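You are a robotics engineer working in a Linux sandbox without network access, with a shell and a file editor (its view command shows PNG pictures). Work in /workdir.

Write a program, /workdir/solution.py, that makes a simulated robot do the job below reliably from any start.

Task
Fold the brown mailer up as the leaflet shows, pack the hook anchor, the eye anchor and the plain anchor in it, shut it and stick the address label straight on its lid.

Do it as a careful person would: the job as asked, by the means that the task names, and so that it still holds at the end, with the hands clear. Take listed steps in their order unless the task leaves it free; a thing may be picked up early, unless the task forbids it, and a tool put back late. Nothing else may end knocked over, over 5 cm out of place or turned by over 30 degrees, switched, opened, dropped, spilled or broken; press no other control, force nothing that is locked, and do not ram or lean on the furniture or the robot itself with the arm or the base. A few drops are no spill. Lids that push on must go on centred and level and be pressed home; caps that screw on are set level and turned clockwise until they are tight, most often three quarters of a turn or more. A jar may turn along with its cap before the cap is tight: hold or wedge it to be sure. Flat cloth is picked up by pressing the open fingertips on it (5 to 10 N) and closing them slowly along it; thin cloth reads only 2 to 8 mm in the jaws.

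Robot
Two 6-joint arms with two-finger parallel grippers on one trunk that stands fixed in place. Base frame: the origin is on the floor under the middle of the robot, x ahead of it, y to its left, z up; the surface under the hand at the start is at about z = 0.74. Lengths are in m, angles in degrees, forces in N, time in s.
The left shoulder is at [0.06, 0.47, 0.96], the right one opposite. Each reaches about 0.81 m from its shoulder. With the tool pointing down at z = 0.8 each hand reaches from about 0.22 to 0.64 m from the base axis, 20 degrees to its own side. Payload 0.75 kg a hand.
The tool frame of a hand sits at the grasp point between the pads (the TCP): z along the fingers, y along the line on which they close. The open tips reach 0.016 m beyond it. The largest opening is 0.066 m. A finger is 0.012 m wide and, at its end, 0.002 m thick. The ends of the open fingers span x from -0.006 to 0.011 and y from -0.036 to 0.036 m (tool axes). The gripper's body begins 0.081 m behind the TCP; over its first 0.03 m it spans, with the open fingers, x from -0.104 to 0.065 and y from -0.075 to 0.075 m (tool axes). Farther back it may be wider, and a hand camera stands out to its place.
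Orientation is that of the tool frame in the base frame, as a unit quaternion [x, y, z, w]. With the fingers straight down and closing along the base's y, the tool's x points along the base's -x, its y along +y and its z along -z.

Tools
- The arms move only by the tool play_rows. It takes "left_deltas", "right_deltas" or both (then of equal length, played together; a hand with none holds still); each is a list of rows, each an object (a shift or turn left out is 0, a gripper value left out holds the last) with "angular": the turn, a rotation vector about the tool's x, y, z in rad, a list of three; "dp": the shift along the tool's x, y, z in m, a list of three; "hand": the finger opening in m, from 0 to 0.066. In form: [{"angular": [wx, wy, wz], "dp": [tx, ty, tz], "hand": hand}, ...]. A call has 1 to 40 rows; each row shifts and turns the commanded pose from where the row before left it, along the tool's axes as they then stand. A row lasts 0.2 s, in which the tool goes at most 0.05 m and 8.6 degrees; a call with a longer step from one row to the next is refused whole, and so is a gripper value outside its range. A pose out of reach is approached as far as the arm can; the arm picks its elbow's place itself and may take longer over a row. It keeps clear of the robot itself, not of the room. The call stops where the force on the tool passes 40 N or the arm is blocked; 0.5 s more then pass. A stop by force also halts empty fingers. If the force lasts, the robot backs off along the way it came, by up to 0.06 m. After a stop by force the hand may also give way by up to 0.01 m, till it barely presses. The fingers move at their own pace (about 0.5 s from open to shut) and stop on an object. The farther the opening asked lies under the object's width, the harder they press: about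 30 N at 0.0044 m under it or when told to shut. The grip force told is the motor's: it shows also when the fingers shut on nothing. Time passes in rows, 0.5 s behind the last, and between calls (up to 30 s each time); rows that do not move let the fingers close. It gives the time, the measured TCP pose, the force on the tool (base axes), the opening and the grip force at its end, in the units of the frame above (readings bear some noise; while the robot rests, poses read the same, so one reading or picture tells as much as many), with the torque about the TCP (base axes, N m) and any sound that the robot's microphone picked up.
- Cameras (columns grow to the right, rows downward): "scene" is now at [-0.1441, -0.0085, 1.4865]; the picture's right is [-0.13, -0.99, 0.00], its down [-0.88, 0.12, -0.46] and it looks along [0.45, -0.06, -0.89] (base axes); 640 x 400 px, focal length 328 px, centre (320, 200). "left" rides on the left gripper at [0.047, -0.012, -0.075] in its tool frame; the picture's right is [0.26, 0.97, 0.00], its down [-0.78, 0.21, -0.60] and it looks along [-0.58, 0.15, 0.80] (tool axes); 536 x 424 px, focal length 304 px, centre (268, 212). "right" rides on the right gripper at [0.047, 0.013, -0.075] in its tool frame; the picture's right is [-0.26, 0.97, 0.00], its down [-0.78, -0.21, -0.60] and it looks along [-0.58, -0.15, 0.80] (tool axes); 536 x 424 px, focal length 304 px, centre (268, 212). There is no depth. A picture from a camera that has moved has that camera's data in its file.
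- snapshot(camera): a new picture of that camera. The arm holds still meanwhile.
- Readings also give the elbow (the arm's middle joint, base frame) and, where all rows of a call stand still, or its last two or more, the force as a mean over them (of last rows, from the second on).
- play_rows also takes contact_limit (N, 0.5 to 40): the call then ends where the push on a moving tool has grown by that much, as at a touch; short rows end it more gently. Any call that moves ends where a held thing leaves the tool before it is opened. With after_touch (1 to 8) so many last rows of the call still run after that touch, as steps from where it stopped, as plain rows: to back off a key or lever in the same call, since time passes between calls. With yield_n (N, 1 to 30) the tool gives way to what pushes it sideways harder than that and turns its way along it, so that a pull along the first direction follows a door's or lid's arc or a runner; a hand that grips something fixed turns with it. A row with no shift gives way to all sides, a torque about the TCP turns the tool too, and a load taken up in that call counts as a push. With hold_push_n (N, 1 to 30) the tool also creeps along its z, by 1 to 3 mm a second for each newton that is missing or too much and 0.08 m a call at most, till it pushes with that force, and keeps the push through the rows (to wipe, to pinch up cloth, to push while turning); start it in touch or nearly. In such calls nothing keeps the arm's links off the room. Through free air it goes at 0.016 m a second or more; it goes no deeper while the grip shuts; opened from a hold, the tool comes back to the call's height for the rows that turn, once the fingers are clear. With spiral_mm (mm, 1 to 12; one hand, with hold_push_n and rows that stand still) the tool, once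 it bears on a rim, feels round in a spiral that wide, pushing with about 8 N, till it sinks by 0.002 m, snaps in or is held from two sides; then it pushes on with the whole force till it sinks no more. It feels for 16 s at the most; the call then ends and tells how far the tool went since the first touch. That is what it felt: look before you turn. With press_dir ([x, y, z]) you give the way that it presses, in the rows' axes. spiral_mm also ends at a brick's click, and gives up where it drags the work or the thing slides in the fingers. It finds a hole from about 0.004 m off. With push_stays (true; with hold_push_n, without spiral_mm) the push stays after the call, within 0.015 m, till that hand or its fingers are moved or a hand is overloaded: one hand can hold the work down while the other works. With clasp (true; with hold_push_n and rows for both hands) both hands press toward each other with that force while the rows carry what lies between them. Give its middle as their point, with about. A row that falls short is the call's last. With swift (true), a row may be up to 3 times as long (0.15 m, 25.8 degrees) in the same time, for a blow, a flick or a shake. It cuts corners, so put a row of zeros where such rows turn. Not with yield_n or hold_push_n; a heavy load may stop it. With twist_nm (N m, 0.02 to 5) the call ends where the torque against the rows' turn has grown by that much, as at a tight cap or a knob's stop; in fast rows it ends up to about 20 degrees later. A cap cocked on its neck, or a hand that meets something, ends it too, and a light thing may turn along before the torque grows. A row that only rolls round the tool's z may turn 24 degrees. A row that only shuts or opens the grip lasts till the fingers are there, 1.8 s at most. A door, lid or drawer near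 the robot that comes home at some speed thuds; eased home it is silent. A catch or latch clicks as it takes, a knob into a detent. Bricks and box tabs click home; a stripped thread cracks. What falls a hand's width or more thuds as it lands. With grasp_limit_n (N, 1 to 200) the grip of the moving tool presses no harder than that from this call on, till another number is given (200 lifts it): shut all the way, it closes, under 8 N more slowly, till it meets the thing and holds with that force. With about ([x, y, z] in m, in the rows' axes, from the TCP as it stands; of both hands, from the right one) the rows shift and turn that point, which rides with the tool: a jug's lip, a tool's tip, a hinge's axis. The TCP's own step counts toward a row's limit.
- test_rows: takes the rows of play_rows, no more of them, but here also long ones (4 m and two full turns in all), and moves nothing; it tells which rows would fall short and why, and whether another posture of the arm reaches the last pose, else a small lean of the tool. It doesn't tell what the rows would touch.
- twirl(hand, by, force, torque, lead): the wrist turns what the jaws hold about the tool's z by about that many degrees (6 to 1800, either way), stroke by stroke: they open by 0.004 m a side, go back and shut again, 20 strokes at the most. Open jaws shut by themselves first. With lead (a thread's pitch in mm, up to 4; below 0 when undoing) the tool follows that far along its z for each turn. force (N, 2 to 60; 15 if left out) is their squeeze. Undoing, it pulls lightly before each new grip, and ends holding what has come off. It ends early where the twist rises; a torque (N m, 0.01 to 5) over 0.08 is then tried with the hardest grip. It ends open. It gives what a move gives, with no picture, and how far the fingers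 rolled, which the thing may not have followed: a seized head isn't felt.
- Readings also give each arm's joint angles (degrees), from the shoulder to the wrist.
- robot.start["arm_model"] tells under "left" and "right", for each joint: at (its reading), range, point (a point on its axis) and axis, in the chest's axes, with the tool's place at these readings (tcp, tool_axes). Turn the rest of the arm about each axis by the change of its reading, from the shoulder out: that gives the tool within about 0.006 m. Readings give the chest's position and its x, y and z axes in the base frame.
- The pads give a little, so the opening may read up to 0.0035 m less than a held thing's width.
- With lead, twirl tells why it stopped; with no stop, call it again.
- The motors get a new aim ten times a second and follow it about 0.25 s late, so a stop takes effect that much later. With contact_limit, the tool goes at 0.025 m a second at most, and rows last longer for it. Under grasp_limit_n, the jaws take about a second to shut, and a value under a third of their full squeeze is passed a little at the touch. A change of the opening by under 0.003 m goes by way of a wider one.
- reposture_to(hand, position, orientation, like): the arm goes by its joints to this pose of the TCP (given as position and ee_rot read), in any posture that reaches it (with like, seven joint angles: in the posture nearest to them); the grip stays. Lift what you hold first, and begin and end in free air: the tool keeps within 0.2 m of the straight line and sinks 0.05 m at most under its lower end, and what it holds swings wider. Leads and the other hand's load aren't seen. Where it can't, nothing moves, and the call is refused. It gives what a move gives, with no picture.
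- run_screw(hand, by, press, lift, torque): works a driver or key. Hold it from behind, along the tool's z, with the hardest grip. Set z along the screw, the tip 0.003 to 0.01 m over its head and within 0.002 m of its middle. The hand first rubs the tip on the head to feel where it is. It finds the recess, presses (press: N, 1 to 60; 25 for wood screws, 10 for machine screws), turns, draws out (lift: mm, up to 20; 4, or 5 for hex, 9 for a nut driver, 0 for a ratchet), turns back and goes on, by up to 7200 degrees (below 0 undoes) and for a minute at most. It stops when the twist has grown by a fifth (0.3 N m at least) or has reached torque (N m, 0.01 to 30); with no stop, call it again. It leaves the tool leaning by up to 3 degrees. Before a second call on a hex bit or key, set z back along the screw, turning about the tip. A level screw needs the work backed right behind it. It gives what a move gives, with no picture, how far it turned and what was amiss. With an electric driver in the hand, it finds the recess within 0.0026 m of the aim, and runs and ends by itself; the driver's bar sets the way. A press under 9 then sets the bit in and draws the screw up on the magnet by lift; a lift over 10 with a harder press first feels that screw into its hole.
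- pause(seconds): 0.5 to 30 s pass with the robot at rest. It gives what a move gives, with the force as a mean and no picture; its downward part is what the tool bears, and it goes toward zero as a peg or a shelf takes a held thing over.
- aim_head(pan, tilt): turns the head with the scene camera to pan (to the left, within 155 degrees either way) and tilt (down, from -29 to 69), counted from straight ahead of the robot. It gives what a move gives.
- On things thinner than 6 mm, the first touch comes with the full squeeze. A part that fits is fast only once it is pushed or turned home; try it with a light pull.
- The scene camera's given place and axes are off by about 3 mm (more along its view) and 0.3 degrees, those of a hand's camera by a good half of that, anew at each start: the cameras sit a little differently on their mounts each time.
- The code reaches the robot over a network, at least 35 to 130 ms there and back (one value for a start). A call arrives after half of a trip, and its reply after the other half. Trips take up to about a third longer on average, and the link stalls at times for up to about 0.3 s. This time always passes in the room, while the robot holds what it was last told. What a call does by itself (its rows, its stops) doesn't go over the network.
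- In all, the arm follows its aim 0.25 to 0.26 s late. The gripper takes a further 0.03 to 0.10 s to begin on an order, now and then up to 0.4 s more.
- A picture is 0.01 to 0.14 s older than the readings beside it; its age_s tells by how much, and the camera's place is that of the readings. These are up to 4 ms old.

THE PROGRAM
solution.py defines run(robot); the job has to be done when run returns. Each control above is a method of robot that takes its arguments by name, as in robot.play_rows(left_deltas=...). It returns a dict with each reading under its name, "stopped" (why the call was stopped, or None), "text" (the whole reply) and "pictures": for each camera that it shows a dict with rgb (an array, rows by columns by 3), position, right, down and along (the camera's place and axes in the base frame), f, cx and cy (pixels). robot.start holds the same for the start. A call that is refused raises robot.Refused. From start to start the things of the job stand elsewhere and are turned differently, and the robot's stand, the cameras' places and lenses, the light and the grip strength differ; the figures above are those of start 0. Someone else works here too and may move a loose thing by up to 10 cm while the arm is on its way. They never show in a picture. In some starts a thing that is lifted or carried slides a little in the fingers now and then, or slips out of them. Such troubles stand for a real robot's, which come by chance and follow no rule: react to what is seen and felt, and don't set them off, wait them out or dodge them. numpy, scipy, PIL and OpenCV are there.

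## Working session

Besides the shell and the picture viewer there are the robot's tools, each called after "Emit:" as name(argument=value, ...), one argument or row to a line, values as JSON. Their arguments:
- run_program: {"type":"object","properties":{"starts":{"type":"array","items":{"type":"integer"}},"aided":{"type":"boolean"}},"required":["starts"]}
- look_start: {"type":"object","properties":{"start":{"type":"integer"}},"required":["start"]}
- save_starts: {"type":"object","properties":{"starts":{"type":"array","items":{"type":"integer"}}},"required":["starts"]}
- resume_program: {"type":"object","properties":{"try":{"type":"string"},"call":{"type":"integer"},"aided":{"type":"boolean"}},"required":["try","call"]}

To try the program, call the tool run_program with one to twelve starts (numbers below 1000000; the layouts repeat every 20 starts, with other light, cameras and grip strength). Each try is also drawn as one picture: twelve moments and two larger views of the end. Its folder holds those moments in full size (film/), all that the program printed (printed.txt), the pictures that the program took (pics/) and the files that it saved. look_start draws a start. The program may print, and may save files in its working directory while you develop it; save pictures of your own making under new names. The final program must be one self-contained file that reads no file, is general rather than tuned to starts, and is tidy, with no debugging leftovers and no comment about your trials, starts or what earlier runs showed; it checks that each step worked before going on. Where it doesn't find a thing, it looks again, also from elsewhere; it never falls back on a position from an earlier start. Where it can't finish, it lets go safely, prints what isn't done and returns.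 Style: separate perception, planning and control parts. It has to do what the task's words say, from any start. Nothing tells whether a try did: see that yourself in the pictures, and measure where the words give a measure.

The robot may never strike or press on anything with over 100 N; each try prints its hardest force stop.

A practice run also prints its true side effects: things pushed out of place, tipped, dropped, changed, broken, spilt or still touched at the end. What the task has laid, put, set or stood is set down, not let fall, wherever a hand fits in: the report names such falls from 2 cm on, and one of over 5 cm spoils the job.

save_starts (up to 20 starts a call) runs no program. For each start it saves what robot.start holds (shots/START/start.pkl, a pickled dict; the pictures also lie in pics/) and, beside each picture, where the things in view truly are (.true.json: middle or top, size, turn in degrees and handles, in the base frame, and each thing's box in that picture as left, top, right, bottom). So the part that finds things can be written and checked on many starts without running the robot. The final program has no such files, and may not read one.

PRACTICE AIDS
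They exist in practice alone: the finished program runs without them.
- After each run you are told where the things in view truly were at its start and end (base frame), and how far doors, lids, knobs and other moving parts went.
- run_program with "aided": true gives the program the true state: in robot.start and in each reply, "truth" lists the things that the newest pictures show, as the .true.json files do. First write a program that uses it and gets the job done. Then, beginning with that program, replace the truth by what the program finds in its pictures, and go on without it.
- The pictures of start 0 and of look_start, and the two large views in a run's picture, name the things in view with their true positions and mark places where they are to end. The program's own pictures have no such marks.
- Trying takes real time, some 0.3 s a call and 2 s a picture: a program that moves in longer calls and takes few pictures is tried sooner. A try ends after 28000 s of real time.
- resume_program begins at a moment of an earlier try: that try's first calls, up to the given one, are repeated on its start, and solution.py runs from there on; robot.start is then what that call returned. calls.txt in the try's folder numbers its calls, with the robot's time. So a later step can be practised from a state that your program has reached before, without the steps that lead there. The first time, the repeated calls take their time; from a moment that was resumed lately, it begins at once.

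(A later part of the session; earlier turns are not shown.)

```bash
cd /workdir && head -c 29000 src/e_job.py
```

```text
CAMERAS = {**HAND, SCENE: 'scene'}
GAZES = ((0, 58), (20, 52), (-20, 52), (0, 45))     # the head's pan and tilt


class Eyes:
    """Takes the pictures, and keeps up to date what is known of the things and the arms."""

    def __init__(self, arms):
        self.arms, self.belief = arms, Belief()
        self.tray = self.feeder = self.gaze = None
        self.has_mailer = False
        self.gauged = set()

    def picture(self, side):
        """A new view, and the reading from which its camera's true pose follows."""
        reply = self.arms.robot.snapshot(camera=CAMERAS[side])
        view = View(reply['pictures'][CAMERAS[side]])
        if side != SCENE and side not in self.gauged:
            self.belief.mount[side] = measure_mount(view, side)
            self.gauged.add(side)
        if side != SCENE:
            view.cover_fingers(self.belief.mount[side], self.arms.arm[side].width)
        return view, view.pose if side == SCENE else self.arms.arm[side].q

    def view(self, side):
        """A new view with its camera's true pose."""
        view, reading = self.picture(side)
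        view.pose = self.belief.camera(side, reading)
        return view

    def look(self, side):
        """Finds the mailer about where it is believed to be."""
        view, reading = self.picture(side)
        if not self.belief.see(view, side, reading):
            self.belief.doubt(10, 4)
            if not self.belief.see(view, side, reading):
                raise Failed('the mailer does not look as expected')
        for hand, arm in self.arms.arm.items():
            arm.calibrate(self.belief.offsets(hand))
        self.arms.frame = self.belief.place

    def gazes(self):
        """Turns the head to one gaze after the other."""
        for gaze in GAZES:
            if gaze != self.gaze:
                self.arms.take(self.arms.robot.aim_head(pan=gaze[0], tilt=gaze[1]))
                self.gaze = gaze
            yield gaze

    def survey(self):
        """Finds the mailer, the tray and the feeder anew with the scene camera."""
        mailer, tray, feeder = False, None, None
        for _ in self.gazes():
            view, reading = self.picture(SCENE)
            if self.has_mailer:
                mailer = mailer or self.belief.search(view, self.belief.place, 130, 40)
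            else:
                mailer = mailer or self.belief.search(view, on_table(370, -20), 180, 180)
            view.pose = self.belief.camera(SCENE, reading)
            tray, feeder = tray or find_tray(view), feeder or find_feeder(view)
            self.tray, self.feeder = tray or self.tray, feeder or self.feeder
            if mailer and self.tray and self.feeder:
                self.has_mailer, self.arms.frame = True, self.belief.place
                return
        raise Failed('the mailer, the tray or the label is not to be seen')

    def obstacles(self):
        return [self.tray, Block(self.tray.pose, self.tray.half - 25, 36),
                Block(self.feeder @ planar(31, 0), vec(71, 60), FEEDER_TOP + 2)]

    def anchor(self, anchor):
        """Finds an anchor with the scene camera: in the tray, or else on the table."""
        mailer = Block(self.belief.place, vec(62, 104), 60)
        for _ in self.gazes():
            view = self.view(SCENE)
            for around, reach, shun in ((self.tray.pose @ planar(0, 0, 0, 16), 100, [mailer]),
                                        (on_table(400, -200, 0, 9), 200, [mailer, self.tray])):
                score, pose = find_anchor(view, anchor, around, reach, shun)
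                if score > 0.2:
                    return pose
        raise Failed(f'the {anchor.name} anchor is not to be seen')


def require(condition, complaint):
    if not condition:
        raise Failed(complaint)


class Hands:
    """Plays plans, with a look at the mailer before the fingers come close."""

    def __init__(self, arms, eyes):
        self.arms, self.eyes = arms, eyes
        self.keeping = set()        # hands that hold something which they must not drop

    def play(self, part, *plans, **options):
        """Plays one part of the plans together."""
        options.setdefault('learn', part in ('hover', 'near'))
        if part == 'work':
            self.eyes.belief.doubt(3, 1.2)
        require(self.arms.play({plan.side: getattr(plan, part) for plan in plans}, **options),
                'a hand was stopped on its way')

    def swing_points(self, side):
        """Places in free air beside the mailer, where a wrist may turn over."""
        x, y, _ = self.eyes.belief.place.p
        return [self.arms.frame.inv(vec(x + dx, y + side * dy, TABLE + height))
                for height in (180, 230) for dy in (240, 300, 190) for dx in (-10, -60, -110, 40)]

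    def prepare(self, plan):
        """Brings an arm into a posture from which it can go straight to a plan's start."""
        arms, side, first = self.arms, plan.side, poses_of(plan)[0]
        if arms.can_go(side, first, wrist=plan.wrist):
            return
        points = self.swing_points(side)
        entry = next((arms.frame @ Pose(p, first.R) for p in points if reachable(
            side, plan.wrist, [arms.frame @ Pose(p, first.R), arms.frame @ first], JOINT_MARGIN - 3)), None)
        require(entry, f'the {HAND[side]} arm cannot reach its work')
        now = arms.goal(side)
        if np.linalg.norm(now.p - points[0]) > 30 and side * (now.p - points[0]) @ V < 30:
            out = next((p for p in points if arms.can_go(side, Pose(p, now.R))), None)
            require(out is not None and arms.move(side, Way(out)), f'the {HAND[side]} arm is stuck')
        arms.turn_over(side, postures(side, entry)[plan.wrist])

    def hover(self, *plans, **options):
        for plan in plans:
            self.prepare(plan)
        self.play('hover', *plans, **options)

    def look(self, *plans):
        for plan in plans:
            self.eyes.look(plan.side)

    def approach(self, *plans):
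        self.hover(*plans)
        self.look(*plans)
        self.play('near', *plans)

    def work(self, *plans):
        self.approach(*plans)
        self.play('work', *plans)

    def angle(self, name):
        """A crease's angle; where it is not known, it is looked at from elsewhere."""
        belief, side = self.eyes.belief, RIGHT if isinstance(name, str) else name[-1]
        for plan in plan_inspections(side):
            if belief.doubts[name] >= SURE and within_reach(plan, belief.place):
                self.arms.frame = belief.place
                self.hover(plan)
                self.look(plan)
        require(belief.doubts[name] < SURE, 'a panel of the mailer is not to be seen')
        return belief.angles[name]

    def holds(self, side, least, most=OPEN):
        return least < self.arms.arm[side].width < most

    def let_go(self):
        """Takes both hands off whatever they press or pinch, and backs them out of the work."""
        self.arms.frame = WORLD
        for side, arm in self.arms.arm.items():
            pose = arm.pose
            if pose.p[2] < TABLE + 240 and side not in self.keeping:
                gap = min(max(arm.width, arm.gap) + 12, OPEN)
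                self.arms.move(side, Way(gap=gap, force=0 * Z), Way(), grasp_limit_n=200)
                ways = [Pose(backed(pose, back) + up * Z, pose.R) for back, up in ((40, 5), (40, 70))]
                for way in ways:
                    if self.arms.can_go(side, way):
                        self.arms.move(side, Way(way.p, speed=15))

    def park(self):
        self.arms.frame = WORLD
        free = [side for side in HAND if side not in self.keeping]
        self.hover(*map(plan_park, free), learn=False)
        for side, arm in self.arms.arm.items():
            if arm.unsure and side in free:
                self.arms.reposture(side, arm.q_goal + arm.offsets)


# ======================================================================================
# The job
# ======================================================================================

class Job:
    """The steps of the job. Each goes by what it finds, so that it can be begun anew."""

    TRIES = 4

    def __init__(self, robot):
        self.arms = Arms(robot)
        self.eyes = Eyes(self.arms)
        self.hands = Hands(self.arms, self.eyes)
        self.belief = self.eyes.belief
        self.rolled = []            # the sides that are locked
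        self.picked = set()         # the anchors that have been lifted
        self.packed = []            # where anchors lie in the mailer, in its frame

    def steps(self):
        return [('gauge the arms', self.gauge),
                *[(f'raise the {WALLS[end]} wall', partial(self.raise_wall, end)) for end in WALLS],
                *[(f'{what} on the {HAND[side]}', partial(step, side)) for side in (RIGHT, LEFT)
                  for what, step in (('fold the ears in', self.fold_ears), ('roll the side', self.roll_side))],
                ('seat the sides', self.seat_sides),
                *[(f'pack the {anchor.name} anchor', partial(self.pack, anchor)) for anchor in ANCHORS],
                ('bend the wings', self.bend_wings), ('bend the flap', self.bend_flap),
                ('square the wings', self.square_wings), ('shut the lid', self.shut_lid),
                ('stick the label on', self.stick_label), ('smooth the label', self.smooth_label)]

    def attempt(self, name, step):
        """Does a step, beginning anew where it goes wrong; tells whether it is done."""
        for _ in range(self.TRIES):
            try:
                self.hands.park()
                self.eyes.survey()
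                step()
                return True
            except (Failed, self.arms.robot.Refused) as trouble:
                print(f'Trying to {name}: {trouble}.')
                self.hands.let_go()
        return False

    def angle(self, name):
        return self.hands.angle(name)

    def expect(self, *creases):
        for crease in creases:
            self.belief.expect(*crease)

    def unsettle(self, *names):
        """These creases are about to be worked on; where they end is open till then."""
        self.expect(*[(name, self.belief.angles[name], UNKNOWN) for name in names])

    def gauge(self):
        for plans in zip(*map(plan_views, HAND)):
            x, y, _ = np.clip(self.belief.place.p, (300, -40, 0), (380, 10, 0))
            self.arms.frame = on_table(x, y)
            self.hands.hover(*plans)
            self.hands.look(*plans)

    def bring(self, wish, plans):
        """Slides the mailer to where there is room and reach for the plans."""
        for stroke in range(8):
            here, angles, obstacles = self.belief.place, self.belief.angles, self.eyes.obstacles()
            site = choose_site(here, wish, angles, plans, obstacles, 4 + 2 * stroke)
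            if site is None:
                return
            route = choose_route(here, site, angles, obstacles)
            if self.angle('front') < 8:
                presses, route = choose_presses(route, obstacles)
            else:
                presses = {side: Pose(vec(-12, side * 135, CARD), astride(side, 0)) for side in HAND}
            require(len(route) > 1, 'the mailer is out of reach')
            self.slide(route[1:], presses)
        raise Failed('the mailer does not come to its place')

    def slide(self, route, presses):
        def plans():
            place = self.belief.place
            path = [planar(*(place.inv @ pose).p[:2], pose.yaw - place.yaw) for pose in route]
            if self.rolled:
                return [plan_carry(self.rolled[0], path)]
            return [plan_drag(side, press, path) for side, press in presses.items()]

        self.hands.hover(*plans())
        self.hands.look(*plans())
        moves = plans()
        for part in ('near', 'work', 'leave'):
            self.hands.play(part, *moves)
        self.belief.put(route[-1], 8, 4)
        self.hands.park()
        self.eyes.survey()

    def nip(self, plan, crease):
        """Bends a flat edge up far enough for a finger to get under it."""
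        for _ in range(3):
            if self.angle(crease) > 7:
                return
            self.hands.approach(plan)
            self.unsettle(crease)
            self.hands.play('work', plan, grasp_limit_n=6)
            held = self.hands.holds(plan.side, 53)
            self.hands.play('leave', plan, grasp_limit_n=200)
            self.expect((crease, 12 if held else 2, 6))
            self.hands.look(plan)
        require(self.angle(crease) > 7, 'the edge did not come up')

    def raise_wall(self, end):
        hands, wall, ear = self.hands, WALLS[end], ('ear', end, RIGHT)
        start = self.angle(wall)
        if start > 75:
            return
        holds = {FRONT: [plan_hold(LEFT, 25, 30, 35, V)],
                 BACK: [plan_hold(LEFT, 5, 20, 20, V), plan_hold(LEFT, -20, 204, 10, V)]}[end]
        if start < 30:
            grasp, swing = plan_ear_scoop(end), plan_wall(end)
            later = [plan_ear_nip(BACK), plan_ear_scoop(BACK), plan_wall(BACK)] if end == FRONT else []
            self.bring(on_table(340, 15, 5), [*holds, plan_ear_nip(end), grasp, swing, *later])
            if start < 8:
                self.nip(plan_ear_nip(end), ear)
            grasp = plan_ear_scoop(end, self.angle(ear))
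        else:
            grasp, swing, holds = plan_ear_pinch(end, start, self.angle(ear)), plan_wall(end, start), holds[-1:]
            self.bring(on_table(340, 15, 5), [*holds, grasp, swing])
        hands.hover(grasp._replace(hover=grasp.hover[:1]))
        hands.work(holds[0])
        hands.approach(grasp)
        self.unsettle(wall, ear)
        hands.play('work', grasp)
        require(hands.holds(RIGHT, 0.9), 'the ear is not in the fingers')
        hands.play('near', swing, learn=False)
        for hold, next_hold in zip(holds, holds[1:]):
            hands.play('leave', hold)
            for part in ('hover', 'near', 'work'):
                hands.play(part, next_hold)
        hands.play('work', swing)
        self.arms.wait({FRONT: 6, BACK: 20}[end])
        hands.play('leave', swing)
        self.expect((wall, 85, 8), (ear, 0, 8), (('ear', end, LEFT), {FRONT: -13, BACK: -1}[end], 4))
        hands.play('leave', holds[-1])
        hands.look(swing)
        require(self.angle(wall) > 75, 'the wall does not stand')

    def fold_ears(self, side):
        hands, hold, nip = self.hands, plan_side_hold(side), plan_side_nip(side)
        sweeps = {end: plan_ear(end, side) for end in (BACK, FRONT) if self.angle(('ear', end, side)) < 72}
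        if not sweeps:
            return
        wish = {RIGHT: on_table(345, 40, 5), LEFT: on_table(355, -90, -5)}[side]
        later = [plan_side_scoop(side), plan_side_roll(side)] if not self.rolled else []
        self.bring(wish, [hold, nip, *sweeps.values(), *later])
        self.nip(nip, ('inner', side))
        hands.work(hold)
        hands.hover(plan_ear_view(side))
        self.eyes.look(side)
        for end, sweep_in in sweeps.items():
            ear = ('ear', end, side)
            hands.hover(sweep_in)
            hands.play('near', sweep_in)
            self.unsettle(ear)
            hands.play('work', sweep_in)
            self.arms.wait(12)
            hands.play('leave', sweep_in)
            self.expect((ear, 88, 10))
            hands.look(sweep_in)
            require(self.angle(ear) > 72, 'an ear sprang back')
        hands.play('leave', hold)

    def roll_side(self, side):
        hands, hold = self.hands, plan_side_hold(side)
        outer, top, inner = creases = [(name, side) for name in ('outer', 'top', 'inner')]
        nip, scoop = plan_side_nip(side), plan_side_scoop(side)
        if self.angle(outer) < 84:
            wish = {RIGHT: on_table(345, 40, 5), LEFT: on_table(350, -95, -5)}[side]
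            self.bring(wish, [hold, nip, scoop, plan_side_roll(side), plan_side_lock(side, 8)])
            if self.angle(outer) < 22:
                self.nip(nip, inner)
            hands.work(hold)
            if self.angle(outer) < 22:
                hands.approach(scoop)
                self.unsettle(outer)
                hands.play('work', scoop)
                hands.play('leave', scoop)
                self.expect((outer, 39, 10), (inner, 15, 6))
            hands.hover(plan_side_roll(side))
            self.eyes.look(side)
            require(self.belief.angles[outer] > 22, 'the side did not come up')
            roll = plan_side_roll(side, *[self.belief.angles[crease] for crease in creases])
            hands.play('near', roll)
            self.expect((outer, 48, 10), (top, 25, 12), (inner, 50, 20))
            self.arms.clicks = 0
            hands.play('work', roll)
            self.lock_side(side, hold)
        self.expect((outer, 90, 0), (top, 82, 0), (inner, 98, 0), *[(('ear', end, side), 90, 0) for end in WALLS])
        self.rolled.append(side)

    def lock_side(self, side, hold):
        """Works the two tabs of a rolled and pinched side home, by their clicks."""
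        hands = self.hands
        require(hands.holds(side, 6, 13), 'the side is not rolled in')
        hands.play('leave', hold)
        for force in (8, 12, 15, 15):
            lock = plan_side_lock(side, force)
            hands.play('work', lock)
            if self.arms.clicks >= 2:
                break
            self.arms.move(side, Way(gap=13, force=0 * Z), *lock.hover)
        if self.arms.clicks:
            self.expect((('outer', side), 90, 5), (('top', side), 80, 4), (('inner', side), 100, 4))
            hands.play('leave', lock)
        else:
            for part in ('hover', 'near', 'work'):
                hands.play(part, hold)
            hands.play('leave', lock)
            hands.play('leave', hold)
        hands.look(lock)
        require(self.angle(('outer', side)) > 84, 'the side did not lock')

    def lid_tilt(self):
        return self.angle('back') + self.angle('lid') - 90

    def come_to_packing_place(self):
        plans = [*[plan(side, -6) for side in HAND for plan in (plan_wing_bend, plan_wing_squeeze)],
                 *map(plan_seat, HAND), plan_flap(-6), plan_shut(-6), plan_put(ANCHORS[0], -U, LEFT)]
        self.bring(on_table(390, -25), plans)

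    def seat_sides(self):
        self.come_to_packing_place()
        plans = [plan_seat(side) for side in HAND]
        self.hands.work(*plans)
        self.hands.play('leave', *plans)
        for side in HAND:
            self.expect((('outer', side), 90, 0), (('top', side), 86, 0), (('inner', side), 94, 0))

    def pack(self, anchor):
        hands = self.hands
        self.come_to_packing_place()
        if anchor in self.picked and self.lies_inside(anchor):
            return
        pick, put = self.pick(anchor)
        source, self.arms.frame = self.arms.frame, self.belief.place
        try:
            hands.play('hover', put, carrying=True)
            hands.look(put)
            for part in ('near', 'work'):
                hands.play(part, put, carrying=True)
            require(hands.holds(RIGHT, 8, 22), 'the anchor has slipped')
        except Failed:
            if hands.holds(RIGHT, 8, 22):
                self.put_back(pick, put, source)
            raise
        self.packed.append(Block(planar(put.work[0].p[0], 0), vec(12, 100), 30))
        hands.play('leave', put)

    def pick(self, anchor):
        """Lifts an anchor; gives the plans for picking it and for laying it in."""
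        arms, eyes, hands = self.arms, self.eyes, self.hands

        def packing(pose):
            height = pose.p[2] - TABLE
            arms.frame = pose @ planar(0, 0, 0, -height)
            plans = choose_packing(anchor, arms.frame, height, self.belief.place, self.belief.angles)
            require(plans, 'the anchor is out of reach')
            return plans

        pose = eyes.anchor(anchor)
        hands.hover(packing(pose)[0])
        score, pose = find_anchor(eyes.view(RIGHT), anchor, pose, 45)
        require(score > 0.4, 'the anchor is not where it was')
        pick, put = packing(pose)
        hands.hover(pick)
        hands.play('near', pick)
        hands.play('work', pick)
        require(hands.holds(RIGHT, 8, 22), 'the anchor is not in the fingers')
        self.picked.add(anchor)
        hands.play('leave', pick, carrying=True)
        return pick, put

    def put_back(self, pick, put, source):
        here = self.arms.at(RIGHT)
        self.arms.move(RIGHT, Way(backed(here, max(95 - here.p[2], 0)), speed=10), *put.leave[-2:])
        self.arms.frame = source
        for part in ('hover', 'near', 'work', 'leave'):
            self.hands.play(part, plan_put_back(pick))

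    def lies_inside(self, anchor):
        """Looks whether an anchor lies in the mailer."""
        peek = plan_peek()
        self.hands.hover(peek)
        self.hands.look(peek)
        place = self.belief.place
        others = [Block(place @ other.pose, *other[1:]) for other in self.packed]
        score, pose = find_anchor(self.eyes.view(RIGHT), anchor, place @ planar(0, 0, 0, 11), 70, others)
        self.hands.play('leave', peek)
        return score > 0.35 and (np.abs(place.inv(pose.p)[:2]) < (WALL_U, WING_V)).all()

    def bend_wings(self):
        self.come_to_packing_place()
        self.work_wings(plan_wing_bend, 40, 58)

    def square_wings(self):
        self.work_wings(plan_wing_squeeze, 88, 99)

    def work_wings(self, planner, least, expected):
        """Works on those wings, both at once, that are not yet bent as far as `least`."""
        hands, wings = self.hands, [('wing', side) for side in HAND]
        sides = [side for side in HAND if self.angle(('wing', side)) < least]
        if not sides:
            return
        plans = [planner(side, self.lid_tilt()) for side in sides]
        hands.hover(*plans)
        hands.look(*plans)
        plans = [planner(side, self.lid_tilt()) for side in sides]
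        hands.play('near', *plans)
        self.unsettle(*[('wing', side) for side in sides])
        hands.play('work', *plans)
        hands.play('leave', *plans)
        self.expect(*[(('wing', side), expected, 10) for side in sides], ('lid', self.angle('lid'), 3))
        hands.look(*plans)
        require(min(map(self.angle, wings)) > least, 'a wing sprang back')

    def bend_flap(self):
        if self.angle('flap') > 40:
            return
        self.hands.hover(plan_flap(self.lid_tilt()))
        self.eyes.look(RIGHT)
        plan = plan_flap(self.lid_tilt())
        self.hands.play('near', plan)
        self.unsettle('flap')
        self.hands.play('work', plan)
        self.hands.play('leave', plan)
        self.expect(('flap', 60, 10), ('lid', self.angle('lid'), 3))
        self.hands.look(plan)
        require(self.angle('flap') > 40, 'the flap sprang back')

    def shut_lid(self):
        if self.lid_tilt() < 84:
            self.hands.hover(plan_shut(self.lid_tilt()))
            self.eyes.look(RIGHT)
            plan = plan_shut(self.lid_tilt())
            self.hands.play('near', plan)
            self.unsettle('lid')
            self.hands.play('work', plan)
            self.arms.wait(10)
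            self.hands.play('leave', plan)
            self.expect(('back', 90, 2), ('lid', 90, 5), ('flap', 90, 0), *[(('wing', side), 90, 0) for side in HAND])
            self.hands.look(plan)
            require(self.lid_tilt() > 84, 'the lid sprang back')
        self.expect(('back', 90, 0), ('lid', 90, 0), ('front', 90, 0))

    def peel_label(self):
        arms, eyes, hands, peel = self.arms, self.eyes, self.hands, plan_peel()
        arms.frame = eyes.feeder
        hands.hover(peel)
        place = find_feeder(eyes.view(LEFT), eyes.feeder, 30, 18)
        require(place, 'the label is not where it was')
        arms.frame = place
        for part in ('near', 'work', 'leave'):
            hands.play(part, peel)

    def stick_label(self):
        arms, eyes, hands = self.arms, self.eyes, self.hands
        (show, watch), tack = plan_show(), plan_tack()
        if LEFT not in hands.keeping:
            self.peel_label()
            hands.keeping.add(LEFT)
        arms.frame = self.belief.place
        hands.hover(watch)
        hands.look(watch)
        hands.play('hover', show, carrying=True)
        hanging = Pose(arms.arm[LEFT].pose.p, arms.frame.R @ turn(V, LABEL_DIP)) @ planar(LABEL_AHEAD, 0)
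        found = find_label(eyes.view(RIGHT), [hanging], 20, 24)
        hands.keeping.clear()
        require(found, 'the label is not in the fingers')
        lay = plan_lay(hanging.inv @ found)
        for part in ('hover', 'near', 'work'):
            hands.play(part, lay, carrying=True)
        hands.hover(tack)
        hands.play('near', tack)
        hands.play('work', tack)
        hands.play('leave', lay)
        hands.play('leave', tack)

    def smooth_label(self):
        plan = plan_smooth()
        self.hands.work(plan)
        self.hands.play('leave', plan)


def run(robot):
    job = Job(robot)
    steps_left = job.steps()
    while steps_left and job.attempt(*steps_left[0]):
        steps_left.pop(0)
    if steps_left:
        print('Not done:', '; '.join(name for name, _ in steps_left))
    job.hands.park()
```

```bash
cd /workdir && for s in 19 3 16 4 12; do echo == $s; grep -v '^ *$' runs/062_start$s/printed.txt | awk '/## .*roll the side/{f=1} f' | head -24 | cut -c1-190; done
```

```text
== 19
## 138 roll the side on the right t=424
142 search ok 0.84/120 err(-3.2,-1.0,1.3,-1.0) at(343,51,9) 4s
145 left ok 0.72/81 err(-3.6,-1.0,1.4,-1.0) at(343,51,9)
146 right ok 0.74/93 err(-3.4,-0.7,1.5,-1.0) at(343,51,9)
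148   work roll_side:2055 l(-24,137,5) e(-0.9,-0.2,1.5) F(-4,5,5) w0.0 r(-16,-130,3) e(-1.8,1.8,0.4) F(-1,2,6) w0.0
153 search ok 0.83/122 err(-3.2,-0.8,1.5,-0.6) at(336,53,10) 4s
155 left ok 0.77/94 err(-2.8,-0.6,1.6,-0.5) at(336,53,10) B78/78
157   work roll_side:2058 l(-14,55,5) e(-1.4,0.4,-0.4) F(-1,-0,14) w0.1
160 right ok 0.73/121 err(-4.6,-0.5,1.6,-0.8) at(337,53,10)
163   work roll_side:2062 r(-7,-74,125) e(1.2,-1.4,-0.8) F(-6,-7,1) w65.7 Ro=0~
168 right ok 0.81/74 err(-3.4,0.7,1.6,-1.2) at(337,53,10) Ro41 Ri15/13
170   work roll_side:2072 r(-12,-96,25) e(-4.3,-1.1,-5.4) F(-1,-1,-8) w9.2 box(0,-2,0) tilt2
172   work roll_side:2073 r(-14,-98,22) e(-6.2,-2.6,-8.3) F(-7,-10,3) w9.0 box(-1,-3,0) tilt2
174   work roll_side:2073 r(-17,-97,21) e(-8.9,-2.4,-11.9) F(-8,-12,5) w9.4
176   work roll_side:2073 r(-14,-99,23) e(-5.6,-3.8,-10.3) F(-5,-12,9) w9.2
178   work roll_side:2073 r(-13,-99,23) e(-5.3,-4.3,-10.0) F(-4,-8,9) w9.2
181   near roll_side:2073 l(-14,57,16) e(-1.2,2.3,-3.6) F(1,-1,4) w0.0
182   work roll_side:2073 l(-13,55,5) e(0.2,0.3,-0.2) F(2,-3,10) w0.0
185 right ok 0.75/151 err(-2.9,1.1,1.5,-0.9) at(335,49,10) B81/82 Ro50 Rt33/32 Ri70/71
Trying to roll the side on the right: the side did not lock.
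193 search ok 0.85/109 err(-3.1,-0.5,1.5,-0.8) at(335,49,10) 4s
195 left ok 0.78/115 err(-2.9,-0.8,1.6,-0.7) at(335,49,10)
197   work roll_side:2058 l(-13,56,5) e(0.4,1.3,-0.3) F(0,0,11) w0.2
199 right ok 0.76/77 err(-3.0,0.3,1.5,-1.3) at(335,49,10)
== 3
## 143 roll the side on the right t=457
149 search ok 0.82/124 err(-2.0,-0.0,-0.5,0.1) at(373,8,0) 4s
152 left ok 0.69/78 err(-2.4,0.4,-0.5,0.0) at(373,8,0)
153 right ok 0.74/82 err(-2.3,0.1,-0.6,0.1) at(373,8,0) lbe-5/-9
155   work roll_side:2055 l(-2,117,3) e(-0.3,-2.1,0.3) F(3,-4,5) w0.2 r(-27,-152,3) e(-1.4,-2.7,-0.5) F(-0,-0,9) w0.0
160 search ok 0.82/124 err(-2.1,-0.4,-0.6,0.5) at(372,-8,-5) 4s
163 left ok 0.73/91 err(-2.2,-0.3,-0.6,0.5) at(372,-8,-5) lbe-5/-9
165   work roll_side:2058 l(-14,56,3) e(-1.4,0.6,-1.6) F(1,-3,15) w0.1
168 right ok 0.74/111 err(-2.8,-0.3,-0.6,0.7) at(372,-7,-5) lbe-5/-9
169   near roll_side:2060 r(-4,-198,24) e(4.2,2.5,1.8) F(-4,-3,4) w66.0
171   work roll_side:2062 r(-8,-73,123) e(0.2,-0.5,-2.4) F(-4,-6,2) w66.1 Ro=0~
176 right ok 0.82/67 err(-0.7,2.3,-0.6,0.1) at(372,-7,-5) lbe-5/-9 Ro40 Ri19/18
178   work roll_side:2072 r(-10,-95,24) e(-1.9,-0.3,-6.2) F(1,3,-11) w9.5 box(-1,-2,-1) tilt3
180   work roll_side:2073 r(-10,-98,22) e(-2.3,-2.8,-7.8) F(-4,-9,4) w8.5 box(-2,-5,-1) tilt3
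182   work roll_side:2073 r(-11,-98,21) e(-2.7,-3.2,-11.9) F(-5,-9,4) w9.0 box(-2,-4,-1) tilt2
184   work roll_side:2073 r(-10,-100,21) e(-2.4,-4.7,-12.0) F(-4,-8,8) w9.0
186   work roll_side:2073 r(-10,-99,22) e(-1.6,-4.3,-11.3) F(-4,-8,7) w9.6
189   near roll_side:2073 l(-18,56,16) e(-4.7,1.2,-3.8) F(1,-0,3) w0.3
190   work roll_side:2073 l(-10,57,3) e(2.8,1.9,-1.5) F(-0,-2,13) w0.3
193 right ok 0.72/151 err(-1.4,1.0,-0.7,0.2) at(369,-10,-5) B81/82 Ro51 Rt33/33 Ri70/72
Trying to roll the side on the right: the side did not lock.
203 search ok 0.84/112 err(-2.3,0.5,-0.7,0.0) at(369,-10,-5) 4s
206 left ok 0.71/79 err(-2.0,-0.1,-0.6,0.1) at(369,-10,-5)
207 right ok 0.81/55 err(-2.0,-0.0,-0.6,0.2) at(369,-10,-5)
== 16
## 138 roll the side on the right t=428
142 search ok 0.78/149 err(-4.2,5.3,-0.3,0.0) at(358,20,3) lbe-7/-12 4s
144 left ok 0.74/93 err(-4.9,5.2,-0.3,0.2) at(358,20,3) lbe-7/-12
146   work roll_side:2058 l(-10,53,6) e(3.0,-1.9,0.7) F(-0,0,16) w0.0
149 right ok 0.75/116 err(-4.0,5.6,-0.2,0.2) at(357,20,3) lbe-7/-12
152   work roll_side:2062 r(-9,-74,125) e(-0.7,-1.6,-0.8) F(-6,-7,1) w65.9 Ro=0~
157 right ok 0.78/76 err(-3.2,7.7,-0.2,0.1) at(357,20,3) lbe-7/-12 Ro41 Ri16/15
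159   work roll_side:2072 r(-11,-97,23) e(-3.1,-2.2,-7.0) F(-1,-0,-11) w8.7 box(2,-8,-1) tilt1
161   work roll_side:2073 r(-11,-99,23) e(-2.7,-3.8,-7.2) F(-7,-11,4) w9.0 box(3,-9,-1) tilt1
163   work roll_side:2073 r(-12,-99,23) e(-4.4,-4.0,-9.9) F(-7,-10,5) w9.2
165   work roll_side:2073 r(-12,-99,24) e(-3.9,-3.5,-9.0) F(-6,-12,10) w9.1
167   work roll_side:2073 r(-9,-100,25) e(-1.5,-5.4,-7.8) F(-5,-11,11) w9.2
170   near roll_side:2073 l(-17,57,16) e(-3.6,1.9,-3.8) F(1,-1,4) w0.3
171   work roll_side:2073 l(-12,55,6) e(0.7,0.2,0.7) F(2,-4,12) w0.3
174 right ok 0.69/138 err(-4.6,5.3,-0.3,-0.0) at(358,17,3) B82/82 Ro52 Rt3/38 Ri58/70
Trying to roll the side on the right: the side did not lock.
182 search ok 0.70/144 err(-4.1,5.5,-0.3,0.1) at(358,17,3) Rt1/38 4s
184 left ok 0.68/116 err(-4.2,5.2,-0.2,0.1) at(358,17,3)
186   work roll_side:2058 l(-12,54,6) e(1.5,-0.6,1.1) F(4,-7,11) w0.1
188 right ok 0.71/64 err(-2.6,9.1,-0.2,0.1) at(357,18,3) Rt2/38 Ri53/70
  !! 190 stopped in row 21 (right hand): the force on the tool passed its limit at 40 N (the readings are from after the stop); the command []
190   work roll_side:2072 r(-7,-61,71) e(0.0,0.0,0.0) F(5,7,-1) w53.8
Trying to roll the side on the right: a hand was stopped on its way.
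201 search ok 0.80/128 err(-3.9,5.5,-0.2,0.3) at(357,17,3) Ro54 Rt35/38? Ri72? 5s
== 4
## 129 roll the side on the right t=442
135 search ok 0.81/148 err(-2.2,0.5,-0.2,-0.2) at(387,-5,-6) 4s
138 left ok 0.76/77 err(-2.5,0.3,-0.1,-0.2) at(387,-5,-6)
139 right ok 0.76/74 err(-2.3,0.6,-0.1,-0.1) at(387,-5,-6)
141   work roll_side:2055 l(-34,128,3) e(-3.7,-1.1,-0.2) F(0,0,5) w0.0 r(-27,-141,3) e(-2.7,-0.5,-0.4) F(-2,-0,7) w0.1
146 search ok 0.83/153 err(-1.8,-0.5,-0.1,-0.1) at(371,-10,-5) 4s
149 left ok 0.80/90 err(-1.8,-0.2,-0.1,-0.1) at(371,-10,-5)
150   near roll_side:2058 l(-9,59,21) e(3.8,3.5,0.7) F(-1,-1,4) w0.0
151   work roll_side:2058 l(-17,53,3) e(-3.8,-1.9,-1.7) F(0,-4,14) w0.0
154 right ok 0.73/123 err(-2.4,0.6,-0.0,-0.2) at(371,-10,-5)
155   near roll_side:2060 r(-4,-199,23) e(4.2,1.3,0.7) F(-4,-4,6) w65.9
157   work roll_side:2062 r(-8,-73,123) e(0.3,-1.4,-2.2) F(-5,-7,1) w65.9 Ro=0~
162 right ok 0.83/69 err(-2.4,2.6,-0.1,-0.4) at(372,-10,-5) Ro40 Ri17/15
164   work roll_side:2072 r(-12,-94,25) e(-4.3,0.5,-4.8) F(1,3,-11) w9.1 box(0,-3,-1) tilt3
166   work roll_side:2073 r(-13,-97,22) e(-5.2,-2.3,-7.6) F(-3,-8,3) w8.8 box(-1,-4,-1) tilt2
168   work roll_side:2073 r(-17,-98,22) e(-8.9,-3.0,-10.8) F(-5,-10,4) w9.2 box(-3,-4,-1) tilt1
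170   work roll_side:2073 r(-14,-98,24) e(-6.0,-3.0,-9.1) F(-3,-9,8) w9.2
172   work roll_side:2073 r(-14,-98,23) e(-5.8,-3.4,-9.7) F(-4,-9,7) w9.1
175   near roll_side:2073 l(-15,56,16) e(-1.6,0.7,-3.7) F(-0,-0,4) w0.0
176   work roll_side:2073 l(-12,58,3) e(1.2,2.6,-1.6) F(4,-5,11) w0.0
179 right ok 0.69/150 err(-0.8,1.7,-0.1,0.5) at(370,-13,-6) B81/82 Ro51 Rt33/32 Ri71/72
Trying to roll the side on the right: the side did not lock.
189 search ok 0.84/133 err(-1.8,0.6,-0.1,0.4) at(370,-13,-6) 5s
192 left ok 0.73/80 err(-2.0,0.4,-0.1,0.5) at(370,-13,-6)
== 12
## 118 roll the side on the right t=361
122 search ok 0.83/127 err(-1.8,0.1,1.7,-0.3) at(376,63,7) 3s
125 left ok 0.66/80 err(-2.1,-0.1,1.8,-0.2) at(376,63,7)
126 right ok 0.80/90 err(-1.9,0.0,1.8,-0.2) at(376,63,7)
128   work roll_side:2055 l(-52,126,4) e(-1.8,-1.0,0.7) F(-1,2,4) w0.0 r(-36,-143,3) e(-1.5,0.1,-0.2) F(1,3,6) w0.0
133 search ok 0.83/131 err(-1.4,0.4,1.8,-0.1) at(348,52,9) 4s
135 left ok 0.70/94 err(-1.4,0.5,1.8,-0.1) at(348,52,9)
137   work roll_side:2058 l(-13,56,4) e(-0.2,1.0,-0.9) F(-1,-1,12) w0.1
140 right ok 0.74/117 err(-2.4,-0.6,1.8,-0.2) at(348,53,9)
143   work roll_side:2062 r(-5,-74,126) e(3.1,-1.4,0.3) F(-5,-7,2) w65.6 Ro=0~
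148 right ok 0.81/80 err(-0.8,1.3,1.8,-0.8) at(348,53,9) Ro41 Ri13/12
149   near roll_side:2069 r(-14,-207,48) e(2.7,1.9,3.3) F(-6,-4,3) w51.7
150   work roll_side:2072 r(-10,-96,23) e(-2.4,-1.0,-7.5) F(1,1,-9) w9.0 box(-2,-3,-1) tilt2
152   work roll_side:2073 r(-12,-97,21) e(-3.7,-1.6,-8.5) F(-7,-10,4) w8.6 box(-3,-3,-1) tilt2
154   work roll_side:2073 r(-13,-98,20) e(-4.7,-2.7,-12.7) F(-8,-11,5) w9.2
156   work roll_side:2073 r(-12,-99,22) e(-3.6,-3.6,-11.3) F(-6,-10,8) w9.1
158   work roll_side:2073 r(-13,-99,19) e(-4.8,-4.1,-13.5) F(-7,-10,6) w9.2
161   near roll_side:2073 l(-16,59,17) e(-3.2,3.5,-3.0) F(2,-2,3) w0.1
162   work roll_side:2073 l(-14,56,4) e(-0.9,1.3,-0.9) F(0,0,12) w0.1
165 right ok 0.70/134 err(-0.1,2.2,1.8,0.1) at(345,48,9) B82/82 Ro51 Rt34/33 Ri22/71
Trying to roll the side on the right: the side did not lock.
173 search ok 0.79/125 err(-2.2,1.0,1.8,-0.3) at(345,48,9) 4s
175 left ok 0.74/110 err(-2.1,0.9,1.8,-0.2) at(345,48,9)
177   work roll_side:2058 l(-14,56,4) e(-1.1,1.2,-1.1) F(-1,0,13) w0.0
```

```bash
cd /workdir && ls old/src1; sed -n 295,345p old/src1/z_dev.py | cut -c1-260
```

```text
a_geom.py
b_percept.py
c_control.py
z_dev.py
    go(A,side,Way(gap=6),Way(),Way(),tag='shut')
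    go(A,side,Way(force=-15*Z),Way(),tag='down')
def tab(A,side):
    a=tangles(A); print('     tab',[a[(k,side)] for k in('outer','top','inner')],folded(('inner',side),a)(vec(0,side*222,1.5))[1:].round(1))
TURNED=vec(50,30,100,30,45,-130)
def roll_side(A,side,u=-8):
    def W(I,l,g,speed=6):
        R=ori(side,0,l,np.interp(I[0],(110,205),(-90,-72))); return Way(vec(u,side*I[0],I[1])-side*R[:,1]*g/2,R,g,speed)
    w=W((190,135),15,OPEN)
    A.move(side,Way(w.p+[0,0,10])); A.reposture(side,w.p,w.R,TURNED)
    A.move(side,W((200,110),20,OPEN,20),learn=True); A.bel.doubt(1.5,.5); look(A,side)
    A.move(side,W((215,100),22,52,20),W((205,60),22,52,20),learn=True)
    go(A,side,*[W((101+120*cos(a),120*sin(a)-18),25,52,10) for a in (42,55,65,78,90)],*[W(*x) for x in (((83,98),25,52),((68,88),25,52),((58,76),25,54),((50,62),25,57))],tag='over')
    go(A,side,*[W(*x) for x in (((51,45),21,54),((55,28),16,50),((62,19),12,43),((76,22),8,28),((89,30),5,12))],tag='in'); tab(A,side)
    c=vec(u,side*95,30)
    for k in range(2):
        go(A,side,Way(c,side_R(side,5,0),0,force=0*Z),Way(),Way(),tag='shut'); tab(A,side)
        go(A,side,Way(force=-8*Z),Way(R=side_R(side,0,0)),Way(),tag='0'); tab(A,side)
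        go(A,side,Way(R=side_R(side,-7,0)),Way(),tag='-7'); tab(A,side)
        go(A,side,Way(gap=14,force=0*Z),Way(),Way(R=side_R(side,5,0)),tag='loose'); tab(A,side)
def seat(A,side,u=-8):
    go(A,side,Way(gap=24),Way(vec(u,side*95,72),speed=15),Way(vec(u,side*91,68),side_R(side,0,0),3),Way(),learn=True,tag='over'); tab(A,side)
    go(A,side,Way(vec(u,side*91,61),speed=4),Way(force=-26*Z),Way(),tag='top'); tab(A,side)
    go(A,side,Way(force=0*Z),Way(vec(u,side*93,72)),tag='off'); tab(A,side)
def roll_side(A,side,u=-8):
    def W(I,l,g,speed=6):
        R=ori(side,0,l,np.interp(I[0],(110,205),(-90,-72))); return Way(vec(u,side*I[0],I[1])-side*R[:,1]*g/2,R,g,speed)
    w=W((190,135),15,OPEN)
    A.move(side,Way(w.p+[0,0,10])); A.reposture(side,w.p,w.R,TURNED)
    A.move(side,W((200,110),20,OPEN,20),learn=True); A.bel.doubt(1.5,.5); look(A,side)
    A.move(side,W((215,100),22,52,20),W((205,60),22,52,20),learn=True)
    go(A,side,*[W((101+120*cos(a),120*sin(a)-18),25,52,10) for a in (42,55,65,78,90)],*[W(*x) for x in (((83,98),25,52),((68,88),25,52),((58,76),25,54),((50,62),25,57))],
       *[W(*x) for x in (((51,45),21,54),((55,28),16,50),((62,19),12,43),((76,22),8,28),((89,30),5,12))],tag='in'); tab(A,side)
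    c=vec(u,side*95,30)
    go(A,side,Way(c,side_R(side,5,0),0,force=0*Z),Way(),Way(),Way(force=-8*Z),Way(R=side_R(side,0,0)),Way(R=side_R(side,-7,0)),Way(),tag='-7'); tab(A,side)
    A.move(side,Way(gap=14,force=0*Z),Way(R=side_R(side,0,0)))
def shove(A,side,target,u=-8):
    A.move(side,Way(vec(u,side*95,75),side_R(side,0,0),26),Way(vec(u,side*95,32),speed=15),Way(gap=0),Way(),Way())
    T=A.goal(side); rel=A.frame.inv@target; rel=Pose(rel.p*[1,1,0],rel.R); G=rel@T
    go(A,side,Way(G.p,G.R,speed=15),Way(),tag='carry')
    A.bel.put(target,3,1.5); A.frame=A.bel.place
    go(A,side,Way(gap=26),Way(),Way(vec(u,side*95,85),speed=15),tag='up')
def seat2(A):
    A.play({s:[Way(vec(-8,s*95,85),side_R(s,8,0),OPEN,None,0*Z)] for s in HAND},learn=True)
    for s in HAND: look(A,s)
    A.play({s:[Way(vec(-8,s*92,70),side_R(s,5,0),3),Way()] for s in HAND},learn=True)
    A.play({s:[Way(vec(-8,s*91,61),speed=4),Way(force=-26*Z),Way()] for s in HAND}); log(A,'seat',HAND)
    A.play({s:[Way(force=0*Z),Way(vec(-8,s*95,110))] for s in HAND}); log(A,'off')
def anchor(A,name):
    t=A.robot.T[name+' anchor']; c=A.frame.inv(1000*vec(*t['centre'])); d=A.frame.R.T@vec(cos(t['yaw']),sin(t['yaw']),0)
    return c,d,1000*t['size'][0]
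```

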